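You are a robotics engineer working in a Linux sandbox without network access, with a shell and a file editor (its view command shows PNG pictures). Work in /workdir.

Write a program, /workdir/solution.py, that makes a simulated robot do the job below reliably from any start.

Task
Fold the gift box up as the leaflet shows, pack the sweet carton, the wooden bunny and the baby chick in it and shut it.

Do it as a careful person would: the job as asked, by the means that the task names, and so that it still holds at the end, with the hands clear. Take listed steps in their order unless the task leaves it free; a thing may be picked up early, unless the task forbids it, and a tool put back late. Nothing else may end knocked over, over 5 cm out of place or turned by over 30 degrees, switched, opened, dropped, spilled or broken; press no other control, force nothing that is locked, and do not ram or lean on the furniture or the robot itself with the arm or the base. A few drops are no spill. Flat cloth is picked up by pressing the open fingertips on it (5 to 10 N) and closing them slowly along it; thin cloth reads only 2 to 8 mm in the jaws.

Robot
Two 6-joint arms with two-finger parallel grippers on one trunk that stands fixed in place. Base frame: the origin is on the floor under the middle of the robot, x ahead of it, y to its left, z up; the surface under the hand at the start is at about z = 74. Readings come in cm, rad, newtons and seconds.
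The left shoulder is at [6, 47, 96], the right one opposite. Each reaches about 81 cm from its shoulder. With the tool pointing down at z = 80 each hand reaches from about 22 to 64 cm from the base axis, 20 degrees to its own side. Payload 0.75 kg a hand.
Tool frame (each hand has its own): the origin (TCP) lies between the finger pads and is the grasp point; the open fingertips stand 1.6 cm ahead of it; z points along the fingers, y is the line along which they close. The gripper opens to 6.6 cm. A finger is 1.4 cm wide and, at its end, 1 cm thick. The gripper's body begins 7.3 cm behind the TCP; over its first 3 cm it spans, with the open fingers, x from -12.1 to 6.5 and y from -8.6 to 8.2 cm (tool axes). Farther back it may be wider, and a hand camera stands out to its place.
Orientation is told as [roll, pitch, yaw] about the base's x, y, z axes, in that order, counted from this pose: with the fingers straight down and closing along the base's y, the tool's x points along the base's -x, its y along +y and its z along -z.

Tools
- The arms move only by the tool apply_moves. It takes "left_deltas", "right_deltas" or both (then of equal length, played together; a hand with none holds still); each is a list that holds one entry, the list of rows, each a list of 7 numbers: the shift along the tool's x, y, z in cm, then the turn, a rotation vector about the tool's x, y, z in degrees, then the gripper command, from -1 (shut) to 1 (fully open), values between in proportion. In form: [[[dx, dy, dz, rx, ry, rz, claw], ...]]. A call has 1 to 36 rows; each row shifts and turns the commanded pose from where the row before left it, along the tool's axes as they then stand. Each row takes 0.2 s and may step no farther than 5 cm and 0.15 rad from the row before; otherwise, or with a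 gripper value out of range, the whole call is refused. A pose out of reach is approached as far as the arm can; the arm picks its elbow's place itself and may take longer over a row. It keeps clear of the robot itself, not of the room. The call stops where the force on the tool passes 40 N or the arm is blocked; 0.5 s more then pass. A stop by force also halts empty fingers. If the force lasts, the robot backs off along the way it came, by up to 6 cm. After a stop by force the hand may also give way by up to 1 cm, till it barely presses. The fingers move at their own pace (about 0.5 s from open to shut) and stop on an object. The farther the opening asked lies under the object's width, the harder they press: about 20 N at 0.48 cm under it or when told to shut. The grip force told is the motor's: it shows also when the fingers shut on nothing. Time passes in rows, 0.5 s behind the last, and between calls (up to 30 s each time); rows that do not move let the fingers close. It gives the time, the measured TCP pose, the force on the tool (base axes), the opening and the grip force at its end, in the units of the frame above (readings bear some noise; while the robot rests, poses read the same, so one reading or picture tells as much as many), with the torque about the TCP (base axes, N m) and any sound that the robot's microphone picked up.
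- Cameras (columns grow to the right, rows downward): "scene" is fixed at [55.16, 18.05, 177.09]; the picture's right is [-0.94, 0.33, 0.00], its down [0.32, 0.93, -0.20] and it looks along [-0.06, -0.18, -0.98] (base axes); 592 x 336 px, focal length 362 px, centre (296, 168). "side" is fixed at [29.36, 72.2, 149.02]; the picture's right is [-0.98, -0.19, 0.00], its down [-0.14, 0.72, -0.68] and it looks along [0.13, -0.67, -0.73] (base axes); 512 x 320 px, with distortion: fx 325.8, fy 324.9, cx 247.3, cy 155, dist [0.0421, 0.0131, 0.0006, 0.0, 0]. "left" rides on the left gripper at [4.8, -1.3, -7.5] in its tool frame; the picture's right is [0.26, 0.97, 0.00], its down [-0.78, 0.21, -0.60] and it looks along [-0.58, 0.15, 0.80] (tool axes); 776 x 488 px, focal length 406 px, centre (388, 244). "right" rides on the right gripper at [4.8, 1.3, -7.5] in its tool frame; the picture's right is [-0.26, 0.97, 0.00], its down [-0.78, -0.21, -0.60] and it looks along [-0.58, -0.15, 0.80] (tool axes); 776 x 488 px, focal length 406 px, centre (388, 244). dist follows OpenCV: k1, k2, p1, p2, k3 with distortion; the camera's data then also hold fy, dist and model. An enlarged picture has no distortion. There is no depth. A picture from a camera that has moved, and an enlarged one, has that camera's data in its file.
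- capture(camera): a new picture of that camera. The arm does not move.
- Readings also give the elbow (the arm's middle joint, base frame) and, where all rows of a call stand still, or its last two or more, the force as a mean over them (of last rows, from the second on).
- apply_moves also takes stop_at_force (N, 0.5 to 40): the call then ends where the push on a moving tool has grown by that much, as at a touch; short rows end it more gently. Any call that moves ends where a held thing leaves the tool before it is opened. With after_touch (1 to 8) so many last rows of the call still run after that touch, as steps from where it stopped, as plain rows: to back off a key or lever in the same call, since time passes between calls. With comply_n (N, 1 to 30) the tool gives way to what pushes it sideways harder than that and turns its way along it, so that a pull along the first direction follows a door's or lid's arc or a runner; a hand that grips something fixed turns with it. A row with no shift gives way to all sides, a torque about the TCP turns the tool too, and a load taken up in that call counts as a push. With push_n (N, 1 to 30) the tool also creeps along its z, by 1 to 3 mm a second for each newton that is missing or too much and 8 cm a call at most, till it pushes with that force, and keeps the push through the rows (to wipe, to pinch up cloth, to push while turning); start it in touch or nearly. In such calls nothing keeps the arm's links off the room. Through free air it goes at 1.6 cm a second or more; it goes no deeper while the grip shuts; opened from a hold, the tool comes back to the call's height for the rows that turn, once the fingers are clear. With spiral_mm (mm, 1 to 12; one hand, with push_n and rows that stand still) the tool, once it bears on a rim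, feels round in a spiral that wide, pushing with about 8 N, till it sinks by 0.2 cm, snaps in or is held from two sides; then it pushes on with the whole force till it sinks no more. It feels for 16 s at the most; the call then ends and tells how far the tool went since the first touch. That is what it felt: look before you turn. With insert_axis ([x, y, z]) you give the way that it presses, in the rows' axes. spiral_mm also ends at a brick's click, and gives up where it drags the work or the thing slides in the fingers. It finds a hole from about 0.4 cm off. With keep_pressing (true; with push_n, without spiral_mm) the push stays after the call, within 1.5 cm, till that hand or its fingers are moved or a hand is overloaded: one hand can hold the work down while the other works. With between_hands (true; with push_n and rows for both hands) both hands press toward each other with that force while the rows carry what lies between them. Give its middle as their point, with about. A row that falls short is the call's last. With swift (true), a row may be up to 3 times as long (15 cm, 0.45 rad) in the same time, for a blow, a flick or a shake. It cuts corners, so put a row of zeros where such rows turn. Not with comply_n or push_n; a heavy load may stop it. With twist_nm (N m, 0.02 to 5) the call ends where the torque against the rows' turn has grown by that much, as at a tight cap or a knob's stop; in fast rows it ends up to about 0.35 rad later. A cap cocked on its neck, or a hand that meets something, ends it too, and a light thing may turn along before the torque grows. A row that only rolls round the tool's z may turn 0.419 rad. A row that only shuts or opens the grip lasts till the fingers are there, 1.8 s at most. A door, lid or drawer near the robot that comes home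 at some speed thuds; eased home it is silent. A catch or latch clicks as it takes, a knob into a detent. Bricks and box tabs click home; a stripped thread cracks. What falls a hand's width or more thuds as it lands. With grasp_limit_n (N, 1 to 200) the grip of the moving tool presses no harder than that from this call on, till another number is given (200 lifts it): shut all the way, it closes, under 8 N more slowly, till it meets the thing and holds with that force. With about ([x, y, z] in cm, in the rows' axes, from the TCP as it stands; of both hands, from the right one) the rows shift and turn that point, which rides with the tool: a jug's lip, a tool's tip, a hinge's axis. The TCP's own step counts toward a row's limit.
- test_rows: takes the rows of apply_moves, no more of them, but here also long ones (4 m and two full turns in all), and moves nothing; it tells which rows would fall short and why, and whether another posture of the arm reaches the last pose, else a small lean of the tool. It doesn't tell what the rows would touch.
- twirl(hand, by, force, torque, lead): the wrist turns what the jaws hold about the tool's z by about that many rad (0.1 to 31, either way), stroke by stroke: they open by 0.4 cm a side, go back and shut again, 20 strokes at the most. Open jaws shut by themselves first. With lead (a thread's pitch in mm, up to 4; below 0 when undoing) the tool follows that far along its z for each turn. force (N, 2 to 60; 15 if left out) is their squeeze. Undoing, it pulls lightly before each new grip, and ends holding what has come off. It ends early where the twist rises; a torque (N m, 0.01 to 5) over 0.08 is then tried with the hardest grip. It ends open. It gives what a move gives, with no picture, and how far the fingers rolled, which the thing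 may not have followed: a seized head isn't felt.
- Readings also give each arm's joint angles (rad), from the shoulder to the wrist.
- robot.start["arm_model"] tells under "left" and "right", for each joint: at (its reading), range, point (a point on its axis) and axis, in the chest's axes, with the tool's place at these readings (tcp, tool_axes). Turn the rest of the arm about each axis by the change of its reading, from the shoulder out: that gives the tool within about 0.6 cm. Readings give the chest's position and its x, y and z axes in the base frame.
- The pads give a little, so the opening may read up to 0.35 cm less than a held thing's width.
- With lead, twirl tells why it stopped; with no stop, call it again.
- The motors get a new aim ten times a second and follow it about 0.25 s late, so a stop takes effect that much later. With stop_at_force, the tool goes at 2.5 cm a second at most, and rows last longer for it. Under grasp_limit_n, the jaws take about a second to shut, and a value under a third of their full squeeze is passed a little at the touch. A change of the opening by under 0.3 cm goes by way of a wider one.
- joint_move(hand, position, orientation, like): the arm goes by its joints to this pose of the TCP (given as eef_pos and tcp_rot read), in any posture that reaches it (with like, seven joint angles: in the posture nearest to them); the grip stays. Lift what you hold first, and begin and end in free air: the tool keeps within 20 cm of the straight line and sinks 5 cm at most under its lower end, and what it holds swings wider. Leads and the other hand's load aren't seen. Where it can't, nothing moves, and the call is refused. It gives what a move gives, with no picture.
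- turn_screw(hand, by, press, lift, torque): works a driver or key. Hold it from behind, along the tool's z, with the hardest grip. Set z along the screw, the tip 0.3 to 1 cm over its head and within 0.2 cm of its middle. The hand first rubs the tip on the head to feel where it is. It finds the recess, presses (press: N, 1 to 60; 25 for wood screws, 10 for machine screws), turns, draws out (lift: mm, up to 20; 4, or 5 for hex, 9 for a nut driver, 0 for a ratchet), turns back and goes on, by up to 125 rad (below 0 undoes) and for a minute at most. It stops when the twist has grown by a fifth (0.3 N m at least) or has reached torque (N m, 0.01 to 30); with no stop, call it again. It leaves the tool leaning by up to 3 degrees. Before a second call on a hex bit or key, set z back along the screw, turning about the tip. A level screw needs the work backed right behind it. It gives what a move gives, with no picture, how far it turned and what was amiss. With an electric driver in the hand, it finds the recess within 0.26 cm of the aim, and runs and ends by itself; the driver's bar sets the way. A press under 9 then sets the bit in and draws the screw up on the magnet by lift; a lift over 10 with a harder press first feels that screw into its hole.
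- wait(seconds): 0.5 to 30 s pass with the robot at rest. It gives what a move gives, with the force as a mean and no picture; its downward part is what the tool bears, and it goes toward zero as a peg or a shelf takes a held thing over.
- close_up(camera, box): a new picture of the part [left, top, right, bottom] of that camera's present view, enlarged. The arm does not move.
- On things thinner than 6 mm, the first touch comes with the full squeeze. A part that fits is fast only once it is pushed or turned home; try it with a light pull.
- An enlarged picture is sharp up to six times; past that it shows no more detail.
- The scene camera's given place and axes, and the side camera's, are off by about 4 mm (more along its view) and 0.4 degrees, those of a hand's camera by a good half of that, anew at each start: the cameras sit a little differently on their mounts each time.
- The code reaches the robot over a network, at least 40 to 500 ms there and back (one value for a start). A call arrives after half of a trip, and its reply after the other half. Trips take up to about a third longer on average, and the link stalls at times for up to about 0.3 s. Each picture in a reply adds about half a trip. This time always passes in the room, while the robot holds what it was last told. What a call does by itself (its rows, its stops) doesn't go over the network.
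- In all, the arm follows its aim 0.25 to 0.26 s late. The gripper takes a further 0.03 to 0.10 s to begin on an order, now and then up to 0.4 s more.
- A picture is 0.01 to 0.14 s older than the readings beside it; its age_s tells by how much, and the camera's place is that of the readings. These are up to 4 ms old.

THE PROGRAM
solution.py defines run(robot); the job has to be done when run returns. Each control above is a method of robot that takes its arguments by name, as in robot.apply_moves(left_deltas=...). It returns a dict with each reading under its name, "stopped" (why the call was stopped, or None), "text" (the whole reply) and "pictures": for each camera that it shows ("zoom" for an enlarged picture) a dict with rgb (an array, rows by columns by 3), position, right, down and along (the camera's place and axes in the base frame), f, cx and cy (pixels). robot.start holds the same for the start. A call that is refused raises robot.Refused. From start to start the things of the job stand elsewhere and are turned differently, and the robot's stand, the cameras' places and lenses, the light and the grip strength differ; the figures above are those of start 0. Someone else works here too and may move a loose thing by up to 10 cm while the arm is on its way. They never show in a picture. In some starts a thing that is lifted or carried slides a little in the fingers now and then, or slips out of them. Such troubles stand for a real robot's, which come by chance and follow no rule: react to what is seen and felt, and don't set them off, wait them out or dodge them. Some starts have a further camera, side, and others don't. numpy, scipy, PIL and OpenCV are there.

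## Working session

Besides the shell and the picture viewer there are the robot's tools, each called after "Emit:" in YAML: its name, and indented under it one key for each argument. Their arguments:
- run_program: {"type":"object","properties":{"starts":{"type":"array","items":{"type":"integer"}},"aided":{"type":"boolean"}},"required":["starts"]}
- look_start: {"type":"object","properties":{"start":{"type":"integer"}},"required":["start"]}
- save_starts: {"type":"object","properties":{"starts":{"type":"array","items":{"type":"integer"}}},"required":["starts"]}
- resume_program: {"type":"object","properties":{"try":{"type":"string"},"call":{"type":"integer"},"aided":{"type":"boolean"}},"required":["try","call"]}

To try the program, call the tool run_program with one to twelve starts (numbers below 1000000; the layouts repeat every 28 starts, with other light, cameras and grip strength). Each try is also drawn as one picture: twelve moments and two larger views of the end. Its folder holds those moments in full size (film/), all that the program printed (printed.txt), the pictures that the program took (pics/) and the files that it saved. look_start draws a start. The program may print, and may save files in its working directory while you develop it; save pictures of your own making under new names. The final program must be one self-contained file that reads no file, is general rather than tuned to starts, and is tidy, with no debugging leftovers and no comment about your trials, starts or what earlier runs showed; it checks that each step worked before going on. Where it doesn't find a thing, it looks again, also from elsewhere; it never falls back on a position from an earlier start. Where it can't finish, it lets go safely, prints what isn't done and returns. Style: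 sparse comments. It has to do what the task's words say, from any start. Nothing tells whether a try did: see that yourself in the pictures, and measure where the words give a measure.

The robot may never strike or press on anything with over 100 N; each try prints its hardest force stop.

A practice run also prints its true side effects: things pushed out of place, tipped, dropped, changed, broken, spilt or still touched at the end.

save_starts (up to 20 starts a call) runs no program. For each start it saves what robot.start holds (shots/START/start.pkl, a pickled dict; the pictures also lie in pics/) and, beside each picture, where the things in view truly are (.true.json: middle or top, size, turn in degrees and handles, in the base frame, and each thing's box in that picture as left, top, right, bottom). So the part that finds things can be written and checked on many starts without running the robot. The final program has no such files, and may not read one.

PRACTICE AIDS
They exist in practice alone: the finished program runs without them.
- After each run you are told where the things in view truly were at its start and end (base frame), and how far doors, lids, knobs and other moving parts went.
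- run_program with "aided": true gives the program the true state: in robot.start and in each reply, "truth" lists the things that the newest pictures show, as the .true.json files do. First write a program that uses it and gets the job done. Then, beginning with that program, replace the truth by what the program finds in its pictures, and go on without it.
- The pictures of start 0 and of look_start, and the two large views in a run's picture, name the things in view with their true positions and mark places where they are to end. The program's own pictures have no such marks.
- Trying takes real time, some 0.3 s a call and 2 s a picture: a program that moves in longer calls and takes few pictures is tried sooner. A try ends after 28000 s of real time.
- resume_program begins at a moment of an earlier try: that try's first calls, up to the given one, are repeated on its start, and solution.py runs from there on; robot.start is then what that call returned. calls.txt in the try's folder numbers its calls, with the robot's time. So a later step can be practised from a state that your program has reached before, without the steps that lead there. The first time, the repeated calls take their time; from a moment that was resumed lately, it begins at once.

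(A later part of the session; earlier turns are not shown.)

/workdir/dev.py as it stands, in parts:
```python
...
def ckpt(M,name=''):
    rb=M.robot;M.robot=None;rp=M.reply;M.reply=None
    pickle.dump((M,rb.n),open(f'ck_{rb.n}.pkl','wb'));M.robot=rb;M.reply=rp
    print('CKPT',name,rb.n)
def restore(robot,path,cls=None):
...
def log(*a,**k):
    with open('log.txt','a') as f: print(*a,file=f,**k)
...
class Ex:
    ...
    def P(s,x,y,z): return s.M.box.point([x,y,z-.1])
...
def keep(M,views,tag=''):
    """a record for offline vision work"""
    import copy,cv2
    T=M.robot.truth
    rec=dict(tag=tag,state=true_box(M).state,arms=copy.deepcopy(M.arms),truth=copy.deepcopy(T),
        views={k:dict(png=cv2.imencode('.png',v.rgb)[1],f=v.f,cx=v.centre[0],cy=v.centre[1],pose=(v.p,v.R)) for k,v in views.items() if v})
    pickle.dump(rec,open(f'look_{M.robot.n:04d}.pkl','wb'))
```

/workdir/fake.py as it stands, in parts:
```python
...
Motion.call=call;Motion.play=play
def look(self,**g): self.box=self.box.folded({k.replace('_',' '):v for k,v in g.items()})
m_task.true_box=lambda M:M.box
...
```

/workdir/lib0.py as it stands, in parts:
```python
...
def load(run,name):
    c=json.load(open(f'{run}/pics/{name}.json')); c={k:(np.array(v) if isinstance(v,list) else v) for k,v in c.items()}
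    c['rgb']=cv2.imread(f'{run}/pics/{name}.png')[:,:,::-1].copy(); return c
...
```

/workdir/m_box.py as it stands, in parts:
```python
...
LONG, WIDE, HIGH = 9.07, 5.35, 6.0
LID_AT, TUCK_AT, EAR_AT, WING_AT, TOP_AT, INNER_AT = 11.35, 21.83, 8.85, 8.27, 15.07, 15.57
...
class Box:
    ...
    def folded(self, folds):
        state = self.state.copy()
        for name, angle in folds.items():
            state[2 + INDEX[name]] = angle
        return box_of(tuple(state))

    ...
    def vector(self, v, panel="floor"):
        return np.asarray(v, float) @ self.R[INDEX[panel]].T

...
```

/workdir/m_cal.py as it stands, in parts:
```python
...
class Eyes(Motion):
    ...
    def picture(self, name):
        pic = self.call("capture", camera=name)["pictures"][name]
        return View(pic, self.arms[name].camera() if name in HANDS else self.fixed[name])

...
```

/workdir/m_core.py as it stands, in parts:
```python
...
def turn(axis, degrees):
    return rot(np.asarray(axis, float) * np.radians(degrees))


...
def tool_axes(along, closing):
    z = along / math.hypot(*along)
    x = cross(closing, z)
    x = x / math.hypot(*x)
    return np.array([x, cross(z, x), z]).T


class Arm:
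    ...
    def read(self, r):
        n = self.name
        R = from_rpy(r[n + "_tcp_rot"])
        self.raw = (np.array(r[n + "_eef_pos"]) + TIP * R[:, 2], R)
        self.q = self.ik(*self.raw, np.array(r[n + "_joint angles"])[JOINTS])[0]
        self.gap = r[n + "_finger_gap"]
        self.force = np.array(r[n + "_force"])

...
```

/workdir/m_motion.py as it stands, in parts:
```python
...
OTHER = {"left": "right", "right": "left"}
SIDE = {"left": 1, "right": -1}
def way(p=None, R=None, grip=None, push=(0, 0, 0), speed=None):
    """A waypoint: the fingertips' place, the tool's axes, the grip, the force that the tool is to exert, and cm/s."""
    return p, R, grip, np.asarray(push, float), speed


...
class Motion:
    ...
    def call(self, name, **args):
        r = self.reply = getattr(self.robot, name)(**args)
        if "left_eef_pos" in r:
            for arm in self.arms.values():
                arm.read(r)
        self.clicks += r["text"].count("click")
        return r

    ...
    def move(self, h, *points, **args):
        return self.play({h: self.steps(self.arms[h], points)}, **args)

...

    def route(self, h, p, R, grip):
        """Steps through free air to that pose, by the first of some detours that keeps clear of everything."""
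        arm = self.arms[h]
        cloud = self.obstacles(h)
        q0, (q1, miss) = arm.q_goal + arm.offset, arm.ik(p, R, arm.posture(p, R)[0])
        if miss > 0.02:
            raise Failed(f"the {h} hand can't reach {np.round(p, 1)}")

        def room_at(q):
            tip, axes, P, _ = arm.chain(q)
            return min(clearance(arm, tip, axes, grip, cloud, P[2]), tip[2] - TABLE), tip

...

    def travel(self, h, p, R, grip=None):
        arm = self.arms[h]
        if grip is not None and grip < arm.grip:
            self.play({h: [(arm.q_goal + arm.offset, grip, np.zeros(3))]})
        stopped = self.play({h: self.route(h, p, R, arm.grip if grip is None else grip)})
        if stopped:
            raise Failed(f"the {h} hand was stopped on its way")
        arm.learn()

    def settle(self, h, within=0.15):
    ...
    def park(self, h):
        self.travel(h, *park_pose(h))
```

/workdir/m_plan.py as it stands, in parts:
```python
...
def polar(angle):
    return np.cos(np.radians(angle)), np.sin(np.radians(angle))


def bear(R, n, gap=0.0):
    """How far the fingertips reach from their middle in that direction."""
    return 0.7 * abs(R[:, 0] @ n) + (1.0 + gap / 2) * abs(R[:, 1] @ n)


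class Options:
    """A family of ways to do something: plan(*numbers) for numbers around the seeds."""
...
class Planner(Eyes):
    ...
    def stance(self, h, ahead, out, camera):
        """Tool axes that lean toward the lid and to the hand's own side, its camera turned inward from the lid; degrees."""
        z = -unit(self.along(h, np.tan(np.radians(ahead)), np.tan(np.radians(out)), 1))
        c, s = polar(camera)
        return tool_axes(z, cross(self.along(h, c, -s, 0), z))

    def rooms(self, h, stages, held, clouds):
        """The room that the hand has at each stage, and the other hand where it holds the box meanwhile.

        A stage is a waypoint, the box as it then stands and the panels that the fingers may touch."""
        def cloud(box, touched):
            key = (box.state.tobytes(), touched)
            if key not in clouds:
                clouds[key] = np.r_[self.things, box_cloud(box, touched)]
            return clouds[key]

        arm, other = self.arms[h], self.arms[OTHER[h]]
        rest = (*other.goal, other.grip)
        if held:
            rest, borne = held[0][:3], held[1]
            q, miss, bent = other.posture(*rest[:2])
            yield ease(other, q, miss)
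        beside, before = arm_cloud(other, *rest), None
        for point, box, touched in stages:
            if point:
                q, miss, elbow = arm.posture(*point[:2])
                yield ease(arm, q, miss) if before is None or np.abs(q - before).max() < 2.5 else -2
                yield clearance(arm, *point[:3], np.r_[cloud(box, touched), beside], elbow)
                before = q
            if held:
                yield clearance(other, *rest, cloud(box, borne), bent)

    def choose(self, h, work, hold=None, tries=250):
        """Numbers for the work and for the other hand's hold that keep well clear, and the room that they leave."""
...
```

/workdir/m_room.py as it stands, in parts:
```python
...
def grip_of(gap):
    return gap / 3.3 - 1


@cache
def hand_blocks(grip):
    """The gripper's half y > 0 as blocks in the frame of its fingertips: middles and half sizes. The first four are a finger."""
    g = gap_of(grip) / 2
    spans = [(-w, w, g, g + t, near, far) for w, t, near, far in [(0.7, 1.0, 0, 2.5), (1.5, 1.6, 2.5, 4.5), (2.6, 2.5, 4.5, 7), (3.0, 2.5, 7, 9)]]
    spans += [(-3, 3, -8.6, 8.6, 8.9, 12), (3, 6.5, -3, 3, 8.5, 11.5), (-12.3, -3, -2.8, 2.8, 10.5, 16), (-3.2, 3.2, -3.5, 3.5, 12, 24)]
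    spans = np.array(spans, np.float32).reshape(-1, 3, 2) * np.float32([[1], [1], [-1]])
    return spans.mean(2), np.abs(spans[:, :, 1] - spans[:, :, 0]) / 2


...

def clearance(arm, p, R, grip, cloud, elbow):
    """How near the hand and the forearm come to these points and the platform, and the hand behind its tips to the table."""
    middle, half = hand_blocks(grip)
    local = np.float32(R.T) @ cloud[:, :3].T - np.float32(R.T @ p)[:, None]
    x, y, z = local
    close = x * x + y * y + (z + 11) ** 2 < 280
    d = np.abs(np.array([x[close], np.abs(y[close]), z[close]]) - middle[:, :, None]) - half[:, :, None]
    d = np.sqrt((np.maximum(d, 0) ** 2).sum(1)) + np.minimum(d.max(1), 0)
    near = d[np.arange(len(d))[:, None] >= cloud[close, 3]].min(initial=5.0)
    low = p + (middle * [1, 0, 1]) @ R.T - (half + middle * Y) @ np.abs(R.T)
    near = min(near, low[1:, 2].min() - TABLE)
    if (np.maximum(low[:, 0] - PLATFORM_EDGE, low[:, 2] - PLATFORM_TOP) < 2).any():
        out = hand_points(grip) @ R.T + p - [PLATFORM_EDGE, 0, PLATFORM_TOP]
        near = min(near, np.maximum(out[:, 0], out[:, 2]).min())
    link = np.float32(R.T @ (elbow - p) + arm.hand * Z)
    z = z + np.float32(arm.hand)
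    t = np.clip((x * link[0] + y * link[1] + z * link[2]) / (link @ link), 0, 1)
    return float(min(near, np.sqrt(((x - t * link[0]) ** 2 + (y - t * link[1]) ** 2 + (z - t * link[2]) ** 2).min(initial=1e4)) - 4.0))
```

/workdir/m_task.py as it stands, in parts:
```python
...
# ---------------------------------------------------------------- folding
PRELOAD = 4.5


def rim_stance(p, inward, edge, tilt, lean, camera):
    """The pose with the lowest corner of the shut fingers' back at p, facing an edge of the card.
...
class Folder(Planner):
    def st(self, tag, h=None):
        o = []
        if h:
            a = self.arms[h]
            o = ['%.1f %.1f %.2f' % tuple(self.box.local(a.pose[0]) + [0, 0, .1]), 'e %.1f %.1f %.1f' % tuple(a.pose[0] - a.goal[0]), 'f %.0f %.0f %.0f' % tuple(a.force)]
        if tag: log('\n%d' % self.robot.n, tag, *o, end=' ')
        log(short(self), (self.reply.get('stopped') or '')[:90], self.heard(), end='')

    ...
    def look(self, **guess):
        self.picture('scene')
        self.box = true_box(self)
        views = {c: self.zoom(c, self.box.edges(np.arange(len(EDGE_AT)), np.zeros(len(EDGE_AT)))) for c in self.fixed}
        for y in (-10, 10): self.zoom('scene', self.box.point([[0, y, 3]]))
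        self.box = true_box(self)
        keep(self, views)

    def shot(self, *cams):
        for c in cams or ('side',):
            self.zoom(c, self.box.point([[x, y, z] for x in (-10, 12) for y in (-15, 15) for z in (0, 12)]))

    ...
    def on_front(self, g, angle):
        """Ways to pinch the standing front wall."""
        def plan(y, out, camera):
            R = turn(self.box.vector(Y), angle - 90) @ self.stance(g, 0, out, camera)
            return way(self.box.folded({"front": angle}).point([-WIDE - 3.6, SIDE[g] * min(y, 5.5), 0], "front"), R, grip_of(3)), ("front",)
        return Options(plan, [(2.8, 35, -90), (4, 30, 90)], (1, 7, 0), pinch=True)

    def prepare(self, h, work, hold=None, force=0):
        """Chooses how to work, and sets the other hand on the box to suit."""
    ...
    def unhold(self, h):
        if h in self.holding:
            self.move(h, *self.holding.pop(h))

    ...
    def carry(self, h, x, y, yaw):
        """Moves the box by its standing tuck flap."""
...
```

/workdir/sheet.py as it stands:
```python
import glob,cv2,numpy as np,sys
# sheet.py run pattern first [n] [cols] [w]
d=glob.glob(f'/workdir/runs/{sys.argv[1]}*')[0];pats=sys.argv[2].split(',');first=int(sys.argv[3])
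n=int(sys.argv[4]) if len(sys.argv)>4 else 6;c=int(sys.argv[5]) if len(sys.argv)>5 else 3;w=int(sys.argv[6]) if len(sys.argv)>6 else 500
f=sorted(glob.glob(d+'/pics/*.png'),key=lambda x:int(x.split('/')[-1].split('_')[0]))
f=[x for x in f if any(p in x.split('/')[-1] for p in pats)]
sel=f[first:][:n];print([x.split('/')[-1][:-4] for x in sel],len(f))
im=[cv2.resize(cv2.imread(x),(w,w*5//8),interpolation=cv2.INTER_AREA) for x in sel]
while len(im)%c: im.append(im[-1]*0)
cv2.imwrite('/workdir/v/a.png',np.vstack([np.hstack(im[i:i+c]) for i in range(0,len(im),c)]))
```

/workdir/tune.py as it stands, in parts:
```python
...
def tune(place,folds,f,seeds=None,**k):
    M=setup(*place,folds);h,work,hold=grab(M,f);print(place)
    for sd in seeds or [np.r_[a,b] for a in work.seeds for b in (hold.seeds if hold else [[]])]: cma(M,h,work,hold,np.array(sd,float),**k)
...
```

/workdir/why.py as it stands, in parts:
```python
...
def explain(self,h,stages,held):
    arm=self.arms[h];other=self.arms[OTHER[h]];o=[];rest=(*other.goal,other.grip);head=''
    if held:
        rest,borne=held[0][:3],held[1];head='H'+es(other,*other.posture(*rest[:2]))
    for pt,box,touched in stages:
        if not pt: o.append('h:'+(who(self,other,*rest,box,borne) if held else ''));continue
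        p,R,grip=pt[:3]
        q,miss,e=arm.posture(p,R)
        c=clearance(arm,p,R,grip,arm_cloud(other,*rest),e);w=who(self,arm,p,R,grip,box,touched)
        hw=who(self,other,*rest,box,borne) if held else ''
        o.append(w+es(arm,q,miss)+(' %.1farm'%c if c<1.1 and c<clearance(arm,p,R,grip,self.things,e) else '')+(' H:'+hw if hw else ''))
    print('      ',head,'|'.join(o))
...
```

View /workdir/v/a.png

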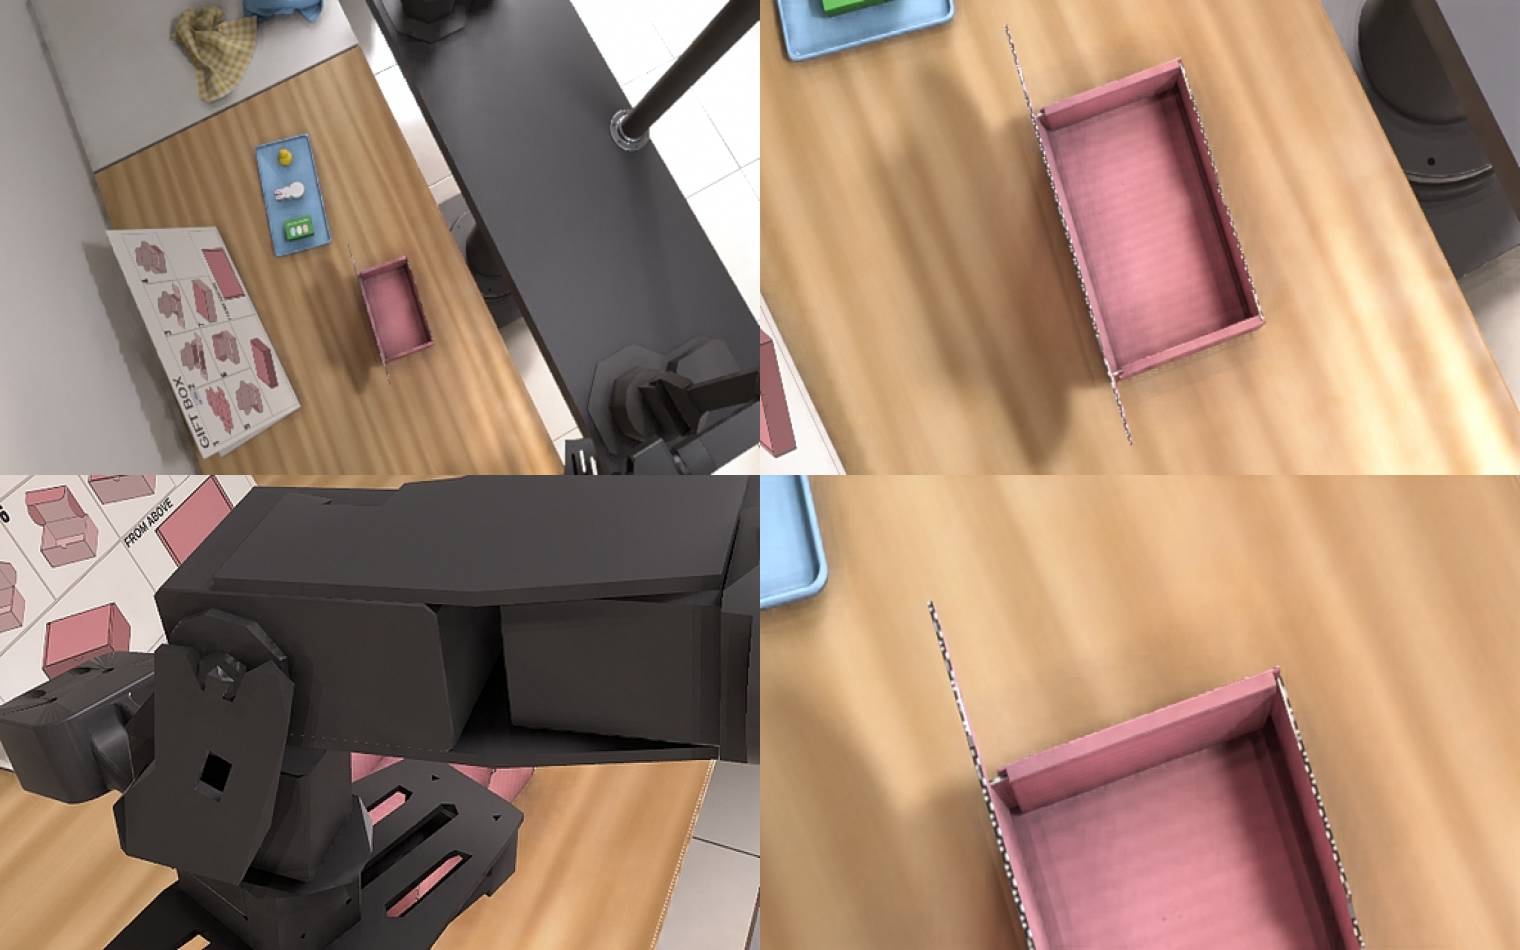

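```bash
cd /workdir && python - <<'E'
import json,glob
for f in sorted(glob.glob('/workdir/shots/5/pics/*scene*.true.json')):
    d=json.load(open(f))
    for t in (d if isinstance(d,list) else d.get('things',d)):
        if not t['name'].startswith('gift box ') or 'inside' in t['name']: print(t)
E
ls shots/5/pics; cat lay.py | head -30; cat lib0.py; cat tune.py | head -40
```

```text
{'name': 'gift box', 'centre': [34.9, 8.1, 74.1], 'size': [18.1, 10.7, 0.2], 'yaw': -87.0, 'tilt': 0, 'foot_top_z': [74.0, 74.2], 'box': [298, 178, 361, 244]}
{'name': 'sweet carton', 'centre': [54.2, -16.2, 75.5], 'size': [6.0, 4.0, 2.2], 'yaw': -12.0, 'tilt': 0, 'foot_top_z': [74.4, 76.6], 'box': [221, 152, 245, 171]}
{'name': 'gift box inside', 'top': [35.3, 8.1, 74.2], 'size': [14.2, 8.1], 'yaw': -87.0}
{'name': 'wooden bunny', 'centre': [52.9, -24.3, 75.3], 'size': [3.4, 6.9, 1.8], 'yaw': -102.0, 'tilt': 0, 'foot_top_z': [74.4, 76.2], 'box': [214, 129, 238, 143]}
{'name': 'baby chick', 'centre': [50.8, -32.0, 76.1], 'size': [3.4, 3.8, 3.5], 'yaw': -12.0, 'tilt': 0, 'foot_top_z': [74.4, 77.9], 'box': [216, 104, 228, 118]}
{'name': 'gift tray', 'centre': [52.5, -24.0, 74.5], 'size': [13.0, 25.0, 1.0], 'yaw': -12.0, 'tilt': 0, 'foot_top_z': [74.0, 75.0], 'box': [199, 96, 258, 182]}
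000_left.json
000_left.png
000_left.true.json
000_right.json
000_right.png
000_right.true.json
000_scene.json
000_scene.png
000_scene.true.json
000_side.json
000_side.png
000_side.true.json
from lib0 import *
import pickle
ims=[]
for s in range(28):
    S=pickle.load(open(f'shots/{s}/start.pkl','rb'));c={k:(np.array(v) if isinstance(v,list) else v) for k,v in S['pictures']['scene'].items()}
    im=rect(c,(0,0),0,(10,78),(-48,48),2.6).copy();T=truth(s)
    b=T['gift box'];t=T.get('gift tray')
    for x in(17,33): cv2.line(im,(0,int((78-x)*2.6)),(250,int((78-x)*2.6)),(0,255,255),1)
    cv2.line(im,(125,0),(125,200),(0,255,255),1)
    cv2.putText(im,str(s),(2,14),0,.5,(255,255,0),2);ims.append(im)
    print(s,b['centre'][:2],b['yaw']+90,t and (t['centre'][:2],t['yaw']),'side' in S['pictures'],np.round(c['position']))
save('a',tile(ims,6))
import numpy as np, json
from scipy.spatial.transform import Rotation as Rot
R0=np.diag([-1.,1,-1])
def rot_of(rpy): return Rot.from_euler('xyz',rpy).as_matrix()@R0
import cv2, pickle, glob
def load(run,name):
    c=json.load(open(f'{run}/pics/{name}.json')); c={k:(np.array(v) if isinstance(v,list) else v) for k,v in c.items()}
    c['rgb']=cv2.imread(f'{run}/pics/{name}.png')[:,:,::-1].copy(); return c
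def proj(c,P):
    d=np.asarray(P,float)-c['position']; z=d@c['along']
    x=d@c['right']/z; y=d@c['down']/z
    if 'dist' in c:
        k=c['dist']; r2=x*x+y*y; s=1+k[0]*r2+k[1]*r2**2+k[4]*r2**3
        x,y=x*s+2*k[2]*x*y+k[3]*(r2+2*x*x),y*s+k[2]*(r2+2*y*y)+2*k[3]*x*y
    return np.stack([c['cx']+c['f']*x,c['cy']+c.get('fy',c['f'])*y],-1)
def rect(c,o,yaw,xr,yr,ppc,z=74.2):
    xs=np.arange(xr[1],xr[0],-1/ppc); ys=np.arange(yr[1],yr[0],-1/ppc)
    X,Y=np.meshgrid(xs,ys,indexing='ij'); cs,sn=np.cos(yaw),np.sin(yaw)
    P=np.stack([o[0]+cs*X-sn*Y,o[1]+sn*X+cs*Y,X*0+z],-1)
    uv=(proj(c,P)-.5).astype(np.float32)
    return cv2.remap(c['rgb'],uv[...,0],uv[...,1],cv2.INTER_CUBIC)
def truth(s):
    T={}
    for f in glob.glob(f'shots/{s}/pics/*.true.json'):
        for t in json.load(open(f))['things']: T[t['name']]=t
    return T
def save(n,im): cv2.imwrite('v/'+n+'.png',im[:,:,::-1])
def tile(a,n):
    a=list(a)
    while len(a)%n: a.append(a[0]*0)
    return np.vstack([np.hstack(a[i:i+n]) for i in range(0,len(a),n)])
"""offline: capture the Options of an op at given box places and optimise over several seeds"""
import sys,os;sys.path.insert(0,'/workdir');os.chdir('/tmp/fk')
from m_task import *
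import why,m_plan
m_plan.log=print
class R0: start={};Refused=Exception
class Got(Exception): pass
def setup(x,y,yaw,folds):
    M=restore(R0(),'007_start5/ck_28.pkl',Folder);M.box=flat_box(x,y,yaw).folded(folds)
    for a in M.arms.values(): a.offset*=0
    return M
def grab(M,f):
    def prep(h,work,hold=None,force=0): raise Got(h,work,hold)
    M.prepare=prep
    try: f(M)
    except Got as e: return e.args
def cma(M,h,work,hold,seed,gens=16,pop=32,pen=.02,rs=0,k=1):
    n=len(work.spread);spread=np.r_[work.spread,hold.spread if hold else []]*k;cl={}
    R=lambda o:np.array(list(M.rooms(h,work.plan(*o[:n]),hold and hold.plan(*o[n:]),cl)))
    rng=np.random.default_rng(rs);m=np.zeros(len(seed));s=np.ones(len(seed));best=(-1e9,)
    for g in range(gens):
        T=m+s*rng.normal(size=(pop,len(seed)))*(spread>0)
        v=np.array([-(np.maximum(1.3-R(seed+t*spread),0)**2).sum()-pen*t@t for t in T])
        j=np.argsort(-v)[:7]
        if v[j[0]]>best[0]: best=(v[j[0]],seed+T[j[0]]*spread)
        s=.7*s+.3*np.sqrt(((T[j]-m)**2).mean(0));m=T[j].mean(0)
    o=best[1];print('%.1f room %.1f'%(best[0],R(o).min()),o.round(1).tolist(),end='');why.explain(M,h,work.plan(*o[:n]),hold and hold.plan(*o[n:]))
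def tune(place,folds,f,seeds=None,**k):
    M=setup(*place,folds);h,work,hold=grab(M,f);print(place)
    for sd in seeds or [np.r_[a,b] for a in work.seeds for b in (hold.seeds if hold else [[]])]: cma(M,h,work,hold,np.array(sd,float),**k)
UP={'back':88,'lid':5};UP2={**UP,'front':88};EARS={**UP2,**{f'{h} {w} ear':88 for h in HANDS for w in('front','back')}}
```

```bash
cd /workdir && python - <<'E'
s=open('m_room.py').read()
s=s.replace('''def hand_blocks(grip):
    """The gripper's half y > 0 as blocks in the frame of its fingertips: middles and half sizes. The first four are a finger."""''','''def hand_blocks(grip, loaded=False):
    """The gripper's half y > 0 as blocks in the frame of its fingertips: middles and half sizes. The first four are a finger."""''')
s=s.replace('''(-3.2, 3.2, -3.5, 3.5, 12, 24)]
''','''(-3.2, 3.2, -3.5, 3.5, 12, 24)]
    spans += [(-3.3, 3.3, -g, g, -0.5, 1.5)] * loaded
''')
s=s.replace("def clearance(arm, p, R, grip, cloud, elbow):","def clearance(arm, p, R, grip, cloud, elbow, loaded=False):").replace("    middle, half = hand_blocks(grip)\n    local","    middle, half = hand_blocks(grip, loaded)\n    local")
open('m_room.py','w').write(s)
s=open('m_motion.py').read()
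s=s.replace("def route(self, h, p, R, grip):","def route(self, h, p, R, grip, load=0):")
s=s.replace("clearance(arm, tip, axes, grip, cloud, P[2])","clearance(arm, tip, axes, grip_of(load) if load else grip, cloud, P[2], load > 0)")
s=s.replace("def travel(self, h, p, R, grip=None):","def travel(self, h, p, R, grip=None, load=0):").replace("self.route(h, p, R, arm.grip if grip is None else grip)","self.route(h, p, R, arm.grip if grip is None else grip, load)")
open('m_motion.py','w').write(s)
s=open('m_task.py').read()
s=s.replace('''PRELOAD = 4.5
''','''PRELOAD = 4.5
SIZES = {"carton": (6.0, 4.0, 2.2), "bunny": (6.9, 3.4, 1.8), "chick": (3.8, 3.4, 3.5)}
PLACES = {"carton": (0.8, -4.0, 0), "bunny": (0.8, 1.2, 0), "chick": (1.0, 5.6, 18)}  # x and y in the box, and the tool's lean to the right
''')
s=s.replace('''        keep(self, views)
''','''        keep(self, views)
        self.items, self.things = true_items(self)
''')
s+='''
    def pack(self, name):
        h, (foot, heading), (x, y, lean) = "right", self.items[name], PLACES[name]
        arm, width = self.arms[h], SIZES[name][1]
        wide, narrow = grip_of(width + 2), grip_of(width + 0.6)

        def poses(ahead, out, flip, pick_ahead, pick_out):
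            R = turn(Z, heading + flip - self.box.state[2]) @ self.stance(h, ahead + pick_ahead, out + pick_out, 180)
            height = 0.35 + bear(R, Z, width + 1.2)
            return (foot + height * Z, R), (self.box.point([x, y, 0.1 + height]), self.stance(h, ahead, out, 180))

        def plan(*option):
            (p, R), (goal, S) = poses(*option)
            return [(way(p + up * Z, R, wide), self.box, ()) for up in (0, 8)] + [None] + [(way(goal + up * Z, S, narrow), self.box, ()) for up in (8, 0)]
        seeds = [(-18, lean, flip, 0, 0) for flip in range(0, 360, 90 if name == "chick" else 180)]
        pick, place = poses(*self.prepare(h, Options(plan, seeds, (3, 2, 0, 2, 1))))
        self.travel(h, pick[0] + 5 * Z, pick[1], wide); self.settle(h); self.picture(h)
        self.move(h, way(*pick, speed=6), way(), way(grip=-1), *[way()] * 5, grasp_limit_n=14); self.st('grasp', h); log(' g', arm.gap, end='')
        self.move(h, way(pick[0] + 8 * Z, speed=10)); self.picture(h)
        self.travel(h, place[0] + 8.5 * Z, place[1], load=width); self.settle(h); self.st('above', h); log(' g', arm.gap, end=''); self.picture(h)
        self.move(h, way(place[0] + 1 * Z, speed=8), way(place[0], push=-1.5 * Z, speed=3), way(push=-1.5 * Z)); self.st('down', h); self.picture(h)
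        self.move(h, way(grip=narrow), way(), way(), way(), way(place[0] + 8.5 * Z, speed=8), grasp_limit_n=200); self.st('off', h)

    def fold_tuck(self, h, angle):
        """Pinches the tuck flap from the side and turns it about its crease."""
        def pose(a, slant, camera, back=0.0):
            box, (c, s) = self.box.folded({"tuck": a}), polar(slant)
            R = tool_axes(box.vector([-s, -SIDE[h] * c, 0], "tuck"), box.vector([0, 0, camera], "tuck"))
            return box.point([TUCK_AT + 2.8, SIDE[h] * 5.6, 0], "tuck") - back * R[:, 2], R
        now = self.box["tuck"]

        def plan(*option):
            return [(way(*pose(now, *option, 5), 0), self.box, ("tuck",))] + [(way(*pose(a, *option), -0.9), self.box.folded({"tuck": a}), ("tuck",)) for a in np.linspace(now, angle, 5)]
        option = self.prepare(h, Options(plan, [(25, 1), (25, -1)], (10, 0)))
        self.travel(h, *pose(now, *option, 5), 0.3)
        self.move(h, way(*pose(now, *option), speed=6), *[way(grip=-1)] * 4); self.st('pinched', h)
        self.move(h, *[way(*pose(a, *option), speed=5) for a in np.linspace(now, angle, 12)[1:]]); self.picture('scene'); self.st('over', h)
        self.call("wait", seconds=6); self.shot('scene', 'side')
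        rest = 0.6 * angle
        self.move(h, *[way(*pose(a, *option), speed=5) for a in np.linspace(angle, rest, 5)[1:]], *[way(grip=-0.3)] * 3, way(*pose(rest, *option, 6), speed=8)); self.st('off', h)

    def fold_wing(self, h, angle):
        name = f"{h} wing"
        start = self.box[name] - 20

        def pose(a, *option):
            R = self.stance(h, *(np.interp(a, (30, 150), ends) for ends in zip(option[:3], option[3:])))
            box = self.box.folded({name: a, "lid": self.box["lid"] + 7 * polar(a)[0] * (a > start + 21)})
            n = -box.vector(Z, name)
            return box.point([16.8, SIDE[h] * (WING_AT + 4.1), 0], name) + n * (0.1 + bear(R, n)), R

        def plan(*option):
            return [(way(*pose(start, *option), -1), self.box, ())] + [(way(*pose(a, *option), -1), self.box.folded({name: a}), (name,)) for a in np.linspace(start + 20, angle, 7)]
        seeds = [(0, 60, 90, -55, 60, 90), (0, 60, 90, -60, 65, 45), (0, 60, 180, -55, 60, 180), (0, 60, 0, -55, 60, 0)]
        option = self.prepare(h, Options(plan, seeds, (10, 8, 30) * 2), self.on_front(OTHER[h], 91), 8)
        self.travel(h, *pose(start, *option), -1)
        self.move(h, *[way(*pose(a, *option), speed=6) for a in np.linspace(start, angle, 18)[1:]]); self.picture('scene'); self.st('over', h)
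        self.call('wait', seconds=10); self.st('held', h); self.shot('scene', 'side')
        self.move(h, *[way(*pose(a, *option), speed=8) for a in np.linspace(angle, 70, 7)[1:]]); self.st('off', h)

    def behind(self, g):
        """Ways to set a finger behind the box, so that it can't slide away."""
        def plan(y, height, *stance):
            R, n = self.stance(g, *stance), -self.box.vector(Z, "back")
            return way(self.box.point([WIDE + height, SIDE[g] * y, 0], "back") + n * (0.1 + bear(R, n)), R, -1), ("back", "lid")
        return Options(plan, [(3, 3.5, 45, 65, 0), (3, 3.5, 45, 65, 90), (3, 3.5, 45, 65, 180)], (1, 0.5, 8, 6, 30))

    def shut_lid(self, h):
        """Brings the lid down with a finger on the tuck flap, which it bends in, and then with the other one on the lid."""
        tuck, total = self.box["tuck"], self.box["back"] + self.box["lid"]
        course = [(total, tuck - 25, 4.5), (total, tuck, 4.5), (total + 14, tuck + 16, 4.5), (122, 98, 4.5), (138, 112, 4.5), (150, 113, 4.5), (160, 110, 4.5)]
        boxes = [self.box.folded({"lid": a - self.box["back"], "tuck": t}) for a, t, _ in course]

        def path(y, out, first, last, camera):
            poses = []
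            for box, (a, _, gap) in zip(boxes, course):
                R, n = self.stance(h, np.interp(a, (100, 150), (first, last)), out, camera), -box.vector(Z, "tuck")
                rear = R[:, 1] * np.sign(R[:, 1] @ self.box.vector(X))
                poses.append((box.point([TUCK_AT + 2.7, SIDE[h] * y, 0], "tuck") + n * (0.1 + 0.7 * abs(R[:, 0] @ n) + max(n @ rear, 0)) + gap / 2 * rear, R, grip_of(gap)))
            for box in ends:
                poses.append((box.point([TUCK_AT - 2.0, SIDE[h] * y, 0], "lid") + Z * (0.1 + 0.7 * abs(R[2, 0])) - 3 * rear, R, grip_of(6)))
            return poses
        ends = [self.box.folded({"lid": a - self.box["back"], "tuck": t}) for a, t in ((167, 100), (180, 90))]
        work = Options(lambda *o: [(way(*pose), box, ("tuck", "lid")) for pose, box in zip(path(*o), [self.box] + boxes[1:] + ends)],
                       [(0, 25, 0, -12, 90), (0, 25, 0, -12, -90)], (1, 8, 8, 4, 0))
        poses = path(*self.choose(h, work)[0])
        self.travel(h, *poses[0])
        for i, pose in enumerate(poses[1:]):
            self.move(h, way(*pose, speed=4)); self.shot('side'); self.picture('scene'); self.st(str(i), h)
        self.move(h, way(push=-6 * Z)); self.call("wait", seconds=10); self.st('pressed', h)
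        self.move(h, way(poses[-1][0] + 5 * Z, speed=5)); self.st('off', h)
'''
open('m_task.py','w').write(s)
s=open('m_plan.py').read()
s=s.replace('''        for point, box, touched in stages:
            if point:''','''        for stage in stages:
            if stage is None:
                before = None
                continue
            point, box, touched = stage
            if point:''')
open('m_plan.py','w').write(s)
s=open('why.py').read()
s=s.replace("for pt,box,touched in stages:","for pt,box,touched in filter(None,stages):")
open('why.py','w').write(s)
open('dev.py','a').write('''
def true_items(M):
    T=M.robot.truth;items={}
    for n,k,d in(('sweet carton','carton',0),('wooden bunny','bunny',90),('baby chick','chick',90)):
        if n in T:
            t=T[n];items[k]=(np.array([*t['centre'][:2],t['foot_top_z'][0]]),t['yaw']+d)
    return items,np.zeros((0,4),np.float32)
''')
s=open('fake.py').read()
s=s.replace("def look(self,**g): self.box=","def look(self,**g): self.items={'carton':(np.array([54.2,-16.2,74.4]),-12),'bunny':(np.array([52.9,-24.3,74.4]),-12),'chick':(np.array([50.8,-32,74.4]),78)};self.box=")
open('fake.py','w').write(s)
E
cat > solution.py <<'E'
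import sys; sys.path.insert(0,'/workdir')
from m_task import *
@wrap
def run(robot,H):
    M=H['M']=restore(robot,'058_start5/ck_323.pkl',Folder)
    M.look();M.st('start')
    M.carry('left',38,3,10);M.park('left');M.look();M.st('look')
    for n in SIZES:
        M.pack(n);M.look();M.st('look');log(M.items)
    M.park('right');ckpt(M)
    M.fold_tuck('left',112);M.look(tuck=66);M.st('look')
    for h in HANDS:
        M.fold_wing(h,158);M.unhold(OTHER[h]);M.park(h);M.look(**{h+'_wing':93});M.st('look')
    M.park('left');ckpt(M)
    M.shut_lid('right');M.park('right');M.look();M.st('end')
E
time python fake.py | grep -v clr
```

```text
   chose left [55.  5.] room 2.7 score 0.0
   chose right [-14.6  -6.9   0.   -2.    0.6] room 0.4 score -1.2
        |||0.4rinner L1
{'carton': (array([ 54.2, -16.2,  74.4]), -12), 'bunny': (array([ 52.9, -24.3,  74.4]), -12), 'chick': (array([ 50.8, -32. ,  74.4]), 78)}
   chose right [-21.6   3.5   0.   -1.    1.2] room 0.6 score -0.6
        |||0.6floor L1
{'carton': (array([ 54.2, -16.2,  74.4]), -12), 'bunny': (array([ 52.9, -24.3,  74.4]), -12), 'chick': (array([ 50.8, -32. ,  74.4]), 78)}
   chose right [-19.1  20.3 180.    0.5  -0.2] room 0.4 score -0.7
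        |||0.4linner
{'carton': (array([ 54.2, -16.2,  74.4]), -12), 'bunny': (array([ 52.9, -24.3,  74.4]), -12), 'chick': (array([ 50.8, -32. ,  74.4]), 78)}
CKPT  347
   chose left [18.  1.] room 0.9 score -0.2
        |||||0.9lwing
   chose left [  9.1  60.7  78.1 -35.   57.5 -61.5   1.7  36.6 -90. ] room 0.8 score -0.7
       H 1.0lwing|||||||0.8lid
   chose right [  2.4  67.  159.3 -53.2  66.6 191.5   4.9  36.9  90. ] room -0.0 score -11.9
       H 1.0rwing H:-0.0louter| H:-0.0louter| H:-0.0louter| H:-0.0louter| H:-0.0louter| H:-0.0louter| H:-0.0louter|0.9lid H:-0.0louter
CKPT  373
   chose right [ -0.2  34.7  -4.7  -9.7 -90. ] room 1.4 score -0.1
CKPT end 386
time [224.10000000000008]
real	0m19.100s
user	0m18.667s
sys	0m0.367s
```

```bash
cd /workdir && sed -i 's/\[(2.8, 35, -90), (4, 30, 90)\], (1, 7, 0), pinch=True/[(2.8, 35, -90), (4, 30, 90), (2, 25, 90)], (1, 7, 0), pinch=True/' m_task.py && cat > /tmp/t1.py <<'E'
import sys;sys.path.insert(0,'/workdir')
from tune import *
S={**EARS,**{f'{h} {p}':90 for h in HANDS for p in('outer','top','inner')},'back':84,'front':90,'lid':4,'tuck':66}
for place in((38,3,10),(38,3,-5)):
  for h,f in(('left',S),('right',{**S,'left wing':93})):
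    tune(place,f,lambda M:M.fold_wing(h,158),seeds=[(0,60,90,-45,60,-45,2,35,-90),(0,60,160,-55,60,180,2,35,-90),(0,60,160,-55,60,180,2,30,90)],gens=10)
E
time python /tmp/t1.py
```

```text
(38, 3, 10)
-0.3 room 0.8 [5.9, 63.1, 83.4, -45.6, 69.6, -29.1, 1.5, 34.2, -90.0]       H |||||||0.8lid
-0.3 room 0.9 [2.6, 68.5, 141.1, -51.5, 73.9, 184.8, 1.3, 35.8, -90.0]       H 1.1lwing|||||||0.9lid
-0.3 room 0.8 [3.8, 64.9, 150.1, -47.2, 71.6, 171.9, 1.7, 27.2, 90.0]       H 1.1lwing|||||||0.8lid
(38, 3, 10)
-0.6 room 1.0 [3.6, 57.7, 88.4, -41.3, 55.5, -79.7, -2.1, 25.2, -90.0]       H 1.0rwing|||||||1.0tuck
-0.7 room 0.8 [0.8, 70.5, 155.5, -45.0, 61.8, 160.0, -2.0, 27.5, -90.0]       H 1.0rwing|||||||0.8lid
-0.7 room 0.9 [10.4, 72.6, 175.0, -49.2, 68.7, 179.9, -1.9, 28.8, 90.0]       H 1.0rwing|||||||0.9lid
(38, 3, -5)
-0.2 room 1.0 [9.0, 63.7, 85.0, -49.2, 58.8, -94.7, 1.2, 31.1, -90.0]       H |||||||1.0lid
-0.3 room 0.9 [10.1, 74.0, 138.8, -54.3, 68.5, 189.6, 1.3, 32.9, -90.0]       H |||||||0.9lid
-0.3 room 0.9 [5.0, 69.1, 152.8, -49.9, 66.1, 197.1, 1.4, 28.9, 90.0]       H 1.1lwing|||||||0.9lid
(38, 3, -5)
-0.8 room 0.8 [4.2, 58.5, 79.2, -42.8, 68.8, -26.5, -2.2, 26.5, -90.0]       H 1.0rwing|||||||0.8lid
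-1.1 room 0.8 [1.4, 66.2, 268.3, -48.4, 74.2, 155.9, -2.2, 32.6, -90.0]       H 1.0rwing|||||||0.8lid
-0.7 room 0.9 [12.5, 73.9, 175.7, -47.6, 72.0, 186.9, -1.8, 29.6, 90.0]       H 1.0rwing|||||||0.9lid
real	0m29.404s
user	0m29.458s
sys	0m0.168s
```

```bash
cd /workdir && python - <<'E'
s=open('m_task.py').read()
s=s.replace("[(2.8, 35, -90), (4, 30, 90), (2, 25, 90)], (1, 7, 0)","[(2.8, 35, -90), (4, 30, 90), (1.4, 33, -90), (-2, 27, -90)], (1, 7, 0)")
s=s.replace("seeds = [(0, 60, 90, -55, 60, 90), (0, 60, 90, -60, 65, 45), (0, 60, 180, -55, 60, 180), (0, 60, 0, -55, 60, 0)]","seeds = [(4, 68, 150, -50, 69, 182), (5, 60, 85, -45, 59, -80)]")
s=s.replace("[(25, 1), (25, -1)], (10, 0)","[(17, 1), (17, -1)], (10, 0)")
open('m_task.py','w').write(s)
E
python fake.py | grep -v "clr\|carton"
```

```text
   chose left [55.  5.] room 2.7 score 0.0
   chose right [-14.6  -6.9   0.   -2.    0.6] room 0.4 score -1.2
        |||0.4rinner L1
   chose right [-21.6   3.5   0.   -1.    1.2] room 0.6 score -0.6
        |||0.6floor L1
   chose right [-19.1  20.3 180.    0.5  -0.2] room 0.4 score -0.7
        |||0.4linner
CKPT  347
   chose left [18.  1.] room 0.9 score -0.1
        |||||0.9lwing
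   chose left [  4.   68.8 150.  -48.3  69.  184.6  -2.1  27.  -90. ] room 0.9 score -0.1
       H 1.1lwing|||||||0.9lid
run
    try: f(robot,H)
         ~^^^^^^^^^
  File "/workdir/solution.py", line 13, in run
    M.fold_wing(h,158);M.unhold(OTHER[h]);M.park(h);M.look(**{h+'_wing':93});M.st('look')
    ~~~~~~~~~~~^^^^^^^
  File "/workdir/m_task.py", line 387, in fold_wing
    option = self.prepare(h, Options(plan, seeds, (10, 8, 30) * 2), self.on_front(OTHER[h], 91), 8)
  File "/workdir/m_task.py", line 69, in prepare
    self.travel(g, p + back, R, grip)
    ~~~~~~~~~~~^^^^^^^^^^^^^^^^^^^^^^
  File "/workdir/m_motion.py", line 146, in travel
    stopped = self.play({h: self.route(h, p, R, arm.grip if grip is None else grip, load)})
                            ~~~~~~~~~~^^^^^^^^^^^^^^^^^^^^^^^^^^^^^^^^^^^^^^^^^^^^^^^^^^^
  File "/workdir/m_motion.py", line 139, in route
    raise Failed(f"the {h} hand has no free way to {np.round(p, 1)}")
m_core.Failed: the right hand has no free way to [32.8  2.4 81.3]

CKPT end 354
time [108.80000000000001]
```

Emit:
resume_program:
  try: "058_start5"
  call: 323
  aided: true

```text
start 5: the program ran to its end; ended at 743 s after 87 calls; force stops 0; side effects: none; picture: runs/059_start5/film.png
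truly, at the start (base frame, cm): gift box middle [34.9, 8.1, 74.1], turned -87.0 degrees; sweet carton middle [54.2, -16.2, 75.5], turned -12.0 degrees; gift box inside top [35.3, 8.1, 74.2], turned -87.0 degrees; wooden bunny middle [52.9, -24.3, 75.3], turned -102.0 degrees; baby chick middle [50.8, -32.0, 76.1], turned -12.0 degrees; gift box right inner wall middle [35.8, -10.4, 74.1], turned to 0.0 degrees (shut 90.0, open 0.0); gift box right wall top middle [35.6, -7.2, 74.1], turned to 0.0 degrees (shut 90.0, open 0.0); gift box right outer wall middle [35.5, -4.0, 74.1], turned to -0.0 degrees (shut 90.0, open 0.0); gift tray middle [52.5, -24.0, 74.5], turned -12.0 degrees; gift box right back ear middle [43.6, -2.7, 74.1], turned to 0.0 degrees (shut 90.0, open 0.0); gift box right front ear middle [27.2, -3.5, 74.1], turned to -0.0 degrees (shut 90.0, open 0.0); gift box front wall middle [26.6, 7.7, 74.1], turned to 0.0 degrees (shut 90.0, open 0.0); gift box right lid wing middle [52.1, -1.6, 74.1], turned to 0.0 degrees (shut 90.0, open 0.0); gift box left front ear middle [26.2, 18.9, 74.1], turned to -0.0 degrees (shut 90.0, open 0.0); gift box left outer wall middle [34.3, 20.2, 74.1], turned to -0.0 degrees (shut 90.0, open 0.0); gift box back wall middle [43.2, 8.5, 74.1], turned to -0.0 degrees (shut 90.0, open 0.0)
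truly, at the end (base frame, cm): gift box middle [39.2, 3.9, 74.1], turned -81.0 degrees; sweet carton middle [40.8, -0.5, 75.3], turned 11.0 degrees; gift box inside top [39.6, 3.9, 74.2], turned -81.0 degrees; wooden bunny middle [40.2, 3.5, 75.1], turned -71.0 degrees; baby chick middle [51.1, -32.2, 76.1], turned -15.0 degrees; gift box left lid wing middle [43.6, 15.1, 85.4], turned to 0.0 degrees (shut 90.0, open 0.0); gift box left wall top middle [37.9, 12.6, 80.1], turned to 89.3 degrees (shut 90.0, open 0.0); gift box tuck flap middle [42.9, 4.4, 92.0], turned to 58.1 degrees (shut 90.0, open 0.0); gift box left outer wall middle [37.9, 12.9, 77.1], turned to 89.6 degrees (shut 90.0, open 0.0); gift box lid middle [45.1, 4.8, 85.3], turned to 5.2 degrees (shut 90.0, open 0.0); gift box left inner wall middle [37.9, 12.4, 77.2], turned to 90.5 degrees (shut 90.0, open 0.0); gift box left back ear middle [41.2, 13.1, 77.2], turned to 89.4 degrees (shut 90.0, open 0.0); gift box left front ear middle [35.0, 12.2, 76.9], turned to 89.5 degrees (shut 90.0, open 0.0); gift box front wall middle [34.0, 3.1, 77.1], turned to 90.1 degrees (shut 90.0, open 0.0); gift box back wall middle [44.8, 4.7, 77.1], turned to 84.4 degrees (shut 90.0, open 0.0); gift box right wall top middle [40.6, -4.9, 80.1], turned to 88.2 degrees (shut 90.0, open 0.0)
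truly, parts that move: gift box right inner wall turns from 90 (shut) to 0 (open) degrees: 0 at the start, 0 to 91.1 on the way, 91.1 at the end; gift box right wall top turns from 90 (shut) to 0 (open) degrees: 0 at the start, 0 to 88.2 on the way, 88.2 at the end; gift box right outer wall turns from 90 (shut) to 0 (open) degrees: -0 at the start, -0 to 89.5 on the way, 89.5 at the end; gift box right back ear turns from 90 (shut) to 0 (open) degrees: 0 at the start, 0 to 89.5 on the way, 89.5 at the end; gift box right front ear turns from 90 (shut) to 0 (open) degrees: -0 at the start, -0 to -0 on the way, -0 at the end; gift box front wall turns from 90 (shut) to 0 (open) degrees: 0 at the start, 0 to 91 on the way, 90.1 at the end; gift box right lid wing turns from 90 (shut) to 0 (open) degrees: 0 at the start, 0 to 0.1 on the way, 0.1 at the end; gift box left front ear turns from 90 (shut) to 0 (open) degrees: -0 at the start, -0 to 90 on the way, 89.5 at the end
CKPT  395
e 46, in run
    try: f(robot,H)
         ~^^^^^^^^^
  File "solution.py", line 13, in run
    M.fold_wing(h,158);M.unhold(OTHER[h]);M.park(h);M.look(**{h+'_wing':93});M.st('look')
    ~~~~~~~~~~~^^^^^^^
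  File "/workdir/m_task.py", line 387, in fold_wing
    option = self.prepare(h, Options(plan, seeds, (10, 8, 30) * 2), self.on_front(OTHER[h], 91), 8)
  File "/workdir/m_task.py", line 69, in prepare
    self.travel(g, p + back, R, grip)
    ~~~~~~~~~~~^^^^^^^^^^^^^^^^^^^^^^
  File "/workdir/m_motion.py", line 146, in travel
    stopped = self.play({h: self.route(h, p, R, arm.grip if grip is None else grip, load)})
                            ~~~~~~~~~~^^^^^^^^^^^^^^^^^^^^^^^^^^^^^^^^^^^^^^^^^^^^^^^^^^^
  File "/workdir/m_motion.py", line 139, in route
    raise Failed(f"the {h} hand has no free way to {np.round(p, 1)}")
m_core.Failed: the right hand has no free way to [34.   3.3 81.3]

CKPT end 410
```

```bash
cd /workdir && ./lg 260
```

```text
/workdir/runs/059_start5

328 start LFE90 LBE89 LO90 LT90 LI91 box(42.0 8.9 74.1 -8 t0)     chose left [55.  5.] room 2.7 score 0.0

330 pinched 6.4 4.9 17.60 e 0.0 -0.1 0.1 f -3 2 1 Fr90 Ba84 Li4  
331 carried 1.2 0.3 20.41 e -0.1 0.0 -0.1 f 4 -1 -2 box(38.1 3.3 76.9 10 t1)  
332 off -0.4 5.9 21.45 e -0.0 0.1 -0.1 f 4 -2 -2 box(38.1 3.3 74.1 10 t0)  
338 look      chose right [-15.7  -7.3   0.   -1.8  -0.1] room 0.4 score -1.2

342 grasp 12.3 -22.3 1.13 e -0.1 -0.3 -0.3 f -2 -2 2 RBE90 RO90 RT88 RI91   g 4.11
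348 above 0.9 -4.0 9.68 e 0.1 -0.0 -0.0 f -4 -6 -1    g 4.11
350 down 0.7 -4.2 1.10 e -0.1 -0.2 -0.1 f -2 -2 7   
352 off 0.9 -4.0 9.88 e 0.1 -0.0 0.2 f 0 -0 -3   
357 look   {'carton': (array([39.6, -0.4, 74.2]), 10.0), 'bunny': (array([ 52.9, -24.3,  74.4]), -12.0), 'chick': (array([ 50.8, -32. ,  74.4]), 78.0)}
   chose right [-21.7   4.    0.   -0.8   1.2] room 0.6 score -0.7

361 grasp 9.5 -29.6 1.13 e -0.3 0.0 -0.2 f 0 1 2    g 3.23
365 above 0.9 1.2 9.67 e 0.1 0.0 0.1 f -3 -4 -0    g 3.19
367 down 0.7 1.2 1.23 e -0.1 -0.0 0.1 f -3 -5 6   
369 off 0.9 1.2 9.75 e 0.1 0.0 0.1 f 0 0 -2   
374 look   {'carton': (array([39.7, -0.8, 74.2]), 11.0), 'bunny': (array([38.7,  4.6, 74.2]), 5.0), 'chick': (array([ 50.8, -32. ,  74.4]), 78.0)}
   chose right [-19.5  20.4 180.    0.   -0.2] room 0.4 score -0.7

380 grasp 6.2 -37.1 2.11 e -0.1 -0.1 0.0 f -1 1 7    g 2.76
385 above 1.1 5.5 10.44 e 0.1 -0.1 0.0 f -2 -3 0    g 0.0
387 down 1.0 5.6 1.78 e -0.0 0.0 -0.1 f 2 -0 1   
389 off 1.3 5.6 10.67 e 0.3 0.0 0.3 f 0 1 -2 box(38.0 3.7 74.1 9 t0)  
394 look   {'carton': (array([39.6, -0.7, 74.2]), 11.0), 'bunny': (array([39.1,  3.3, 74.2]), 19.0), 'chick': (array([ 51.1, -32.2,  74.4]), 75.0)}
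   chose left [18.  1.] room 0.9 score -0.1

398 pinched 6.3 5.5 19.71 e 0.2 -0.1 0.4 f -4 2 -0   
400 over 3.7 5.5 15.95 e 0.3 -0.0 0.4 f -2 2 3 Li15 Tu99 box(41.0 4.0 74.4 8 t4)  
404 off 2.0 11.3 18.80 e 0.2 0.1 0.4 f 1 -2 -3 Li5 Tu58 box(39.2 3.9 74.1 9 t0)  
409 look      chose left [  4.  68. 150. -50.  69. 182.  -2.  27. -90.] room 0.9 score -0.1
14:41:48
```

```bash
cd /workdir && python sheet.py 059 right 0 12 4 480
```

```text
['391_right', '394_right', '399_right', '401_right', '410_right', '413_right', '416_right', '418_right', '429_right', '432_right', '436_right', '438_right'] 12
```

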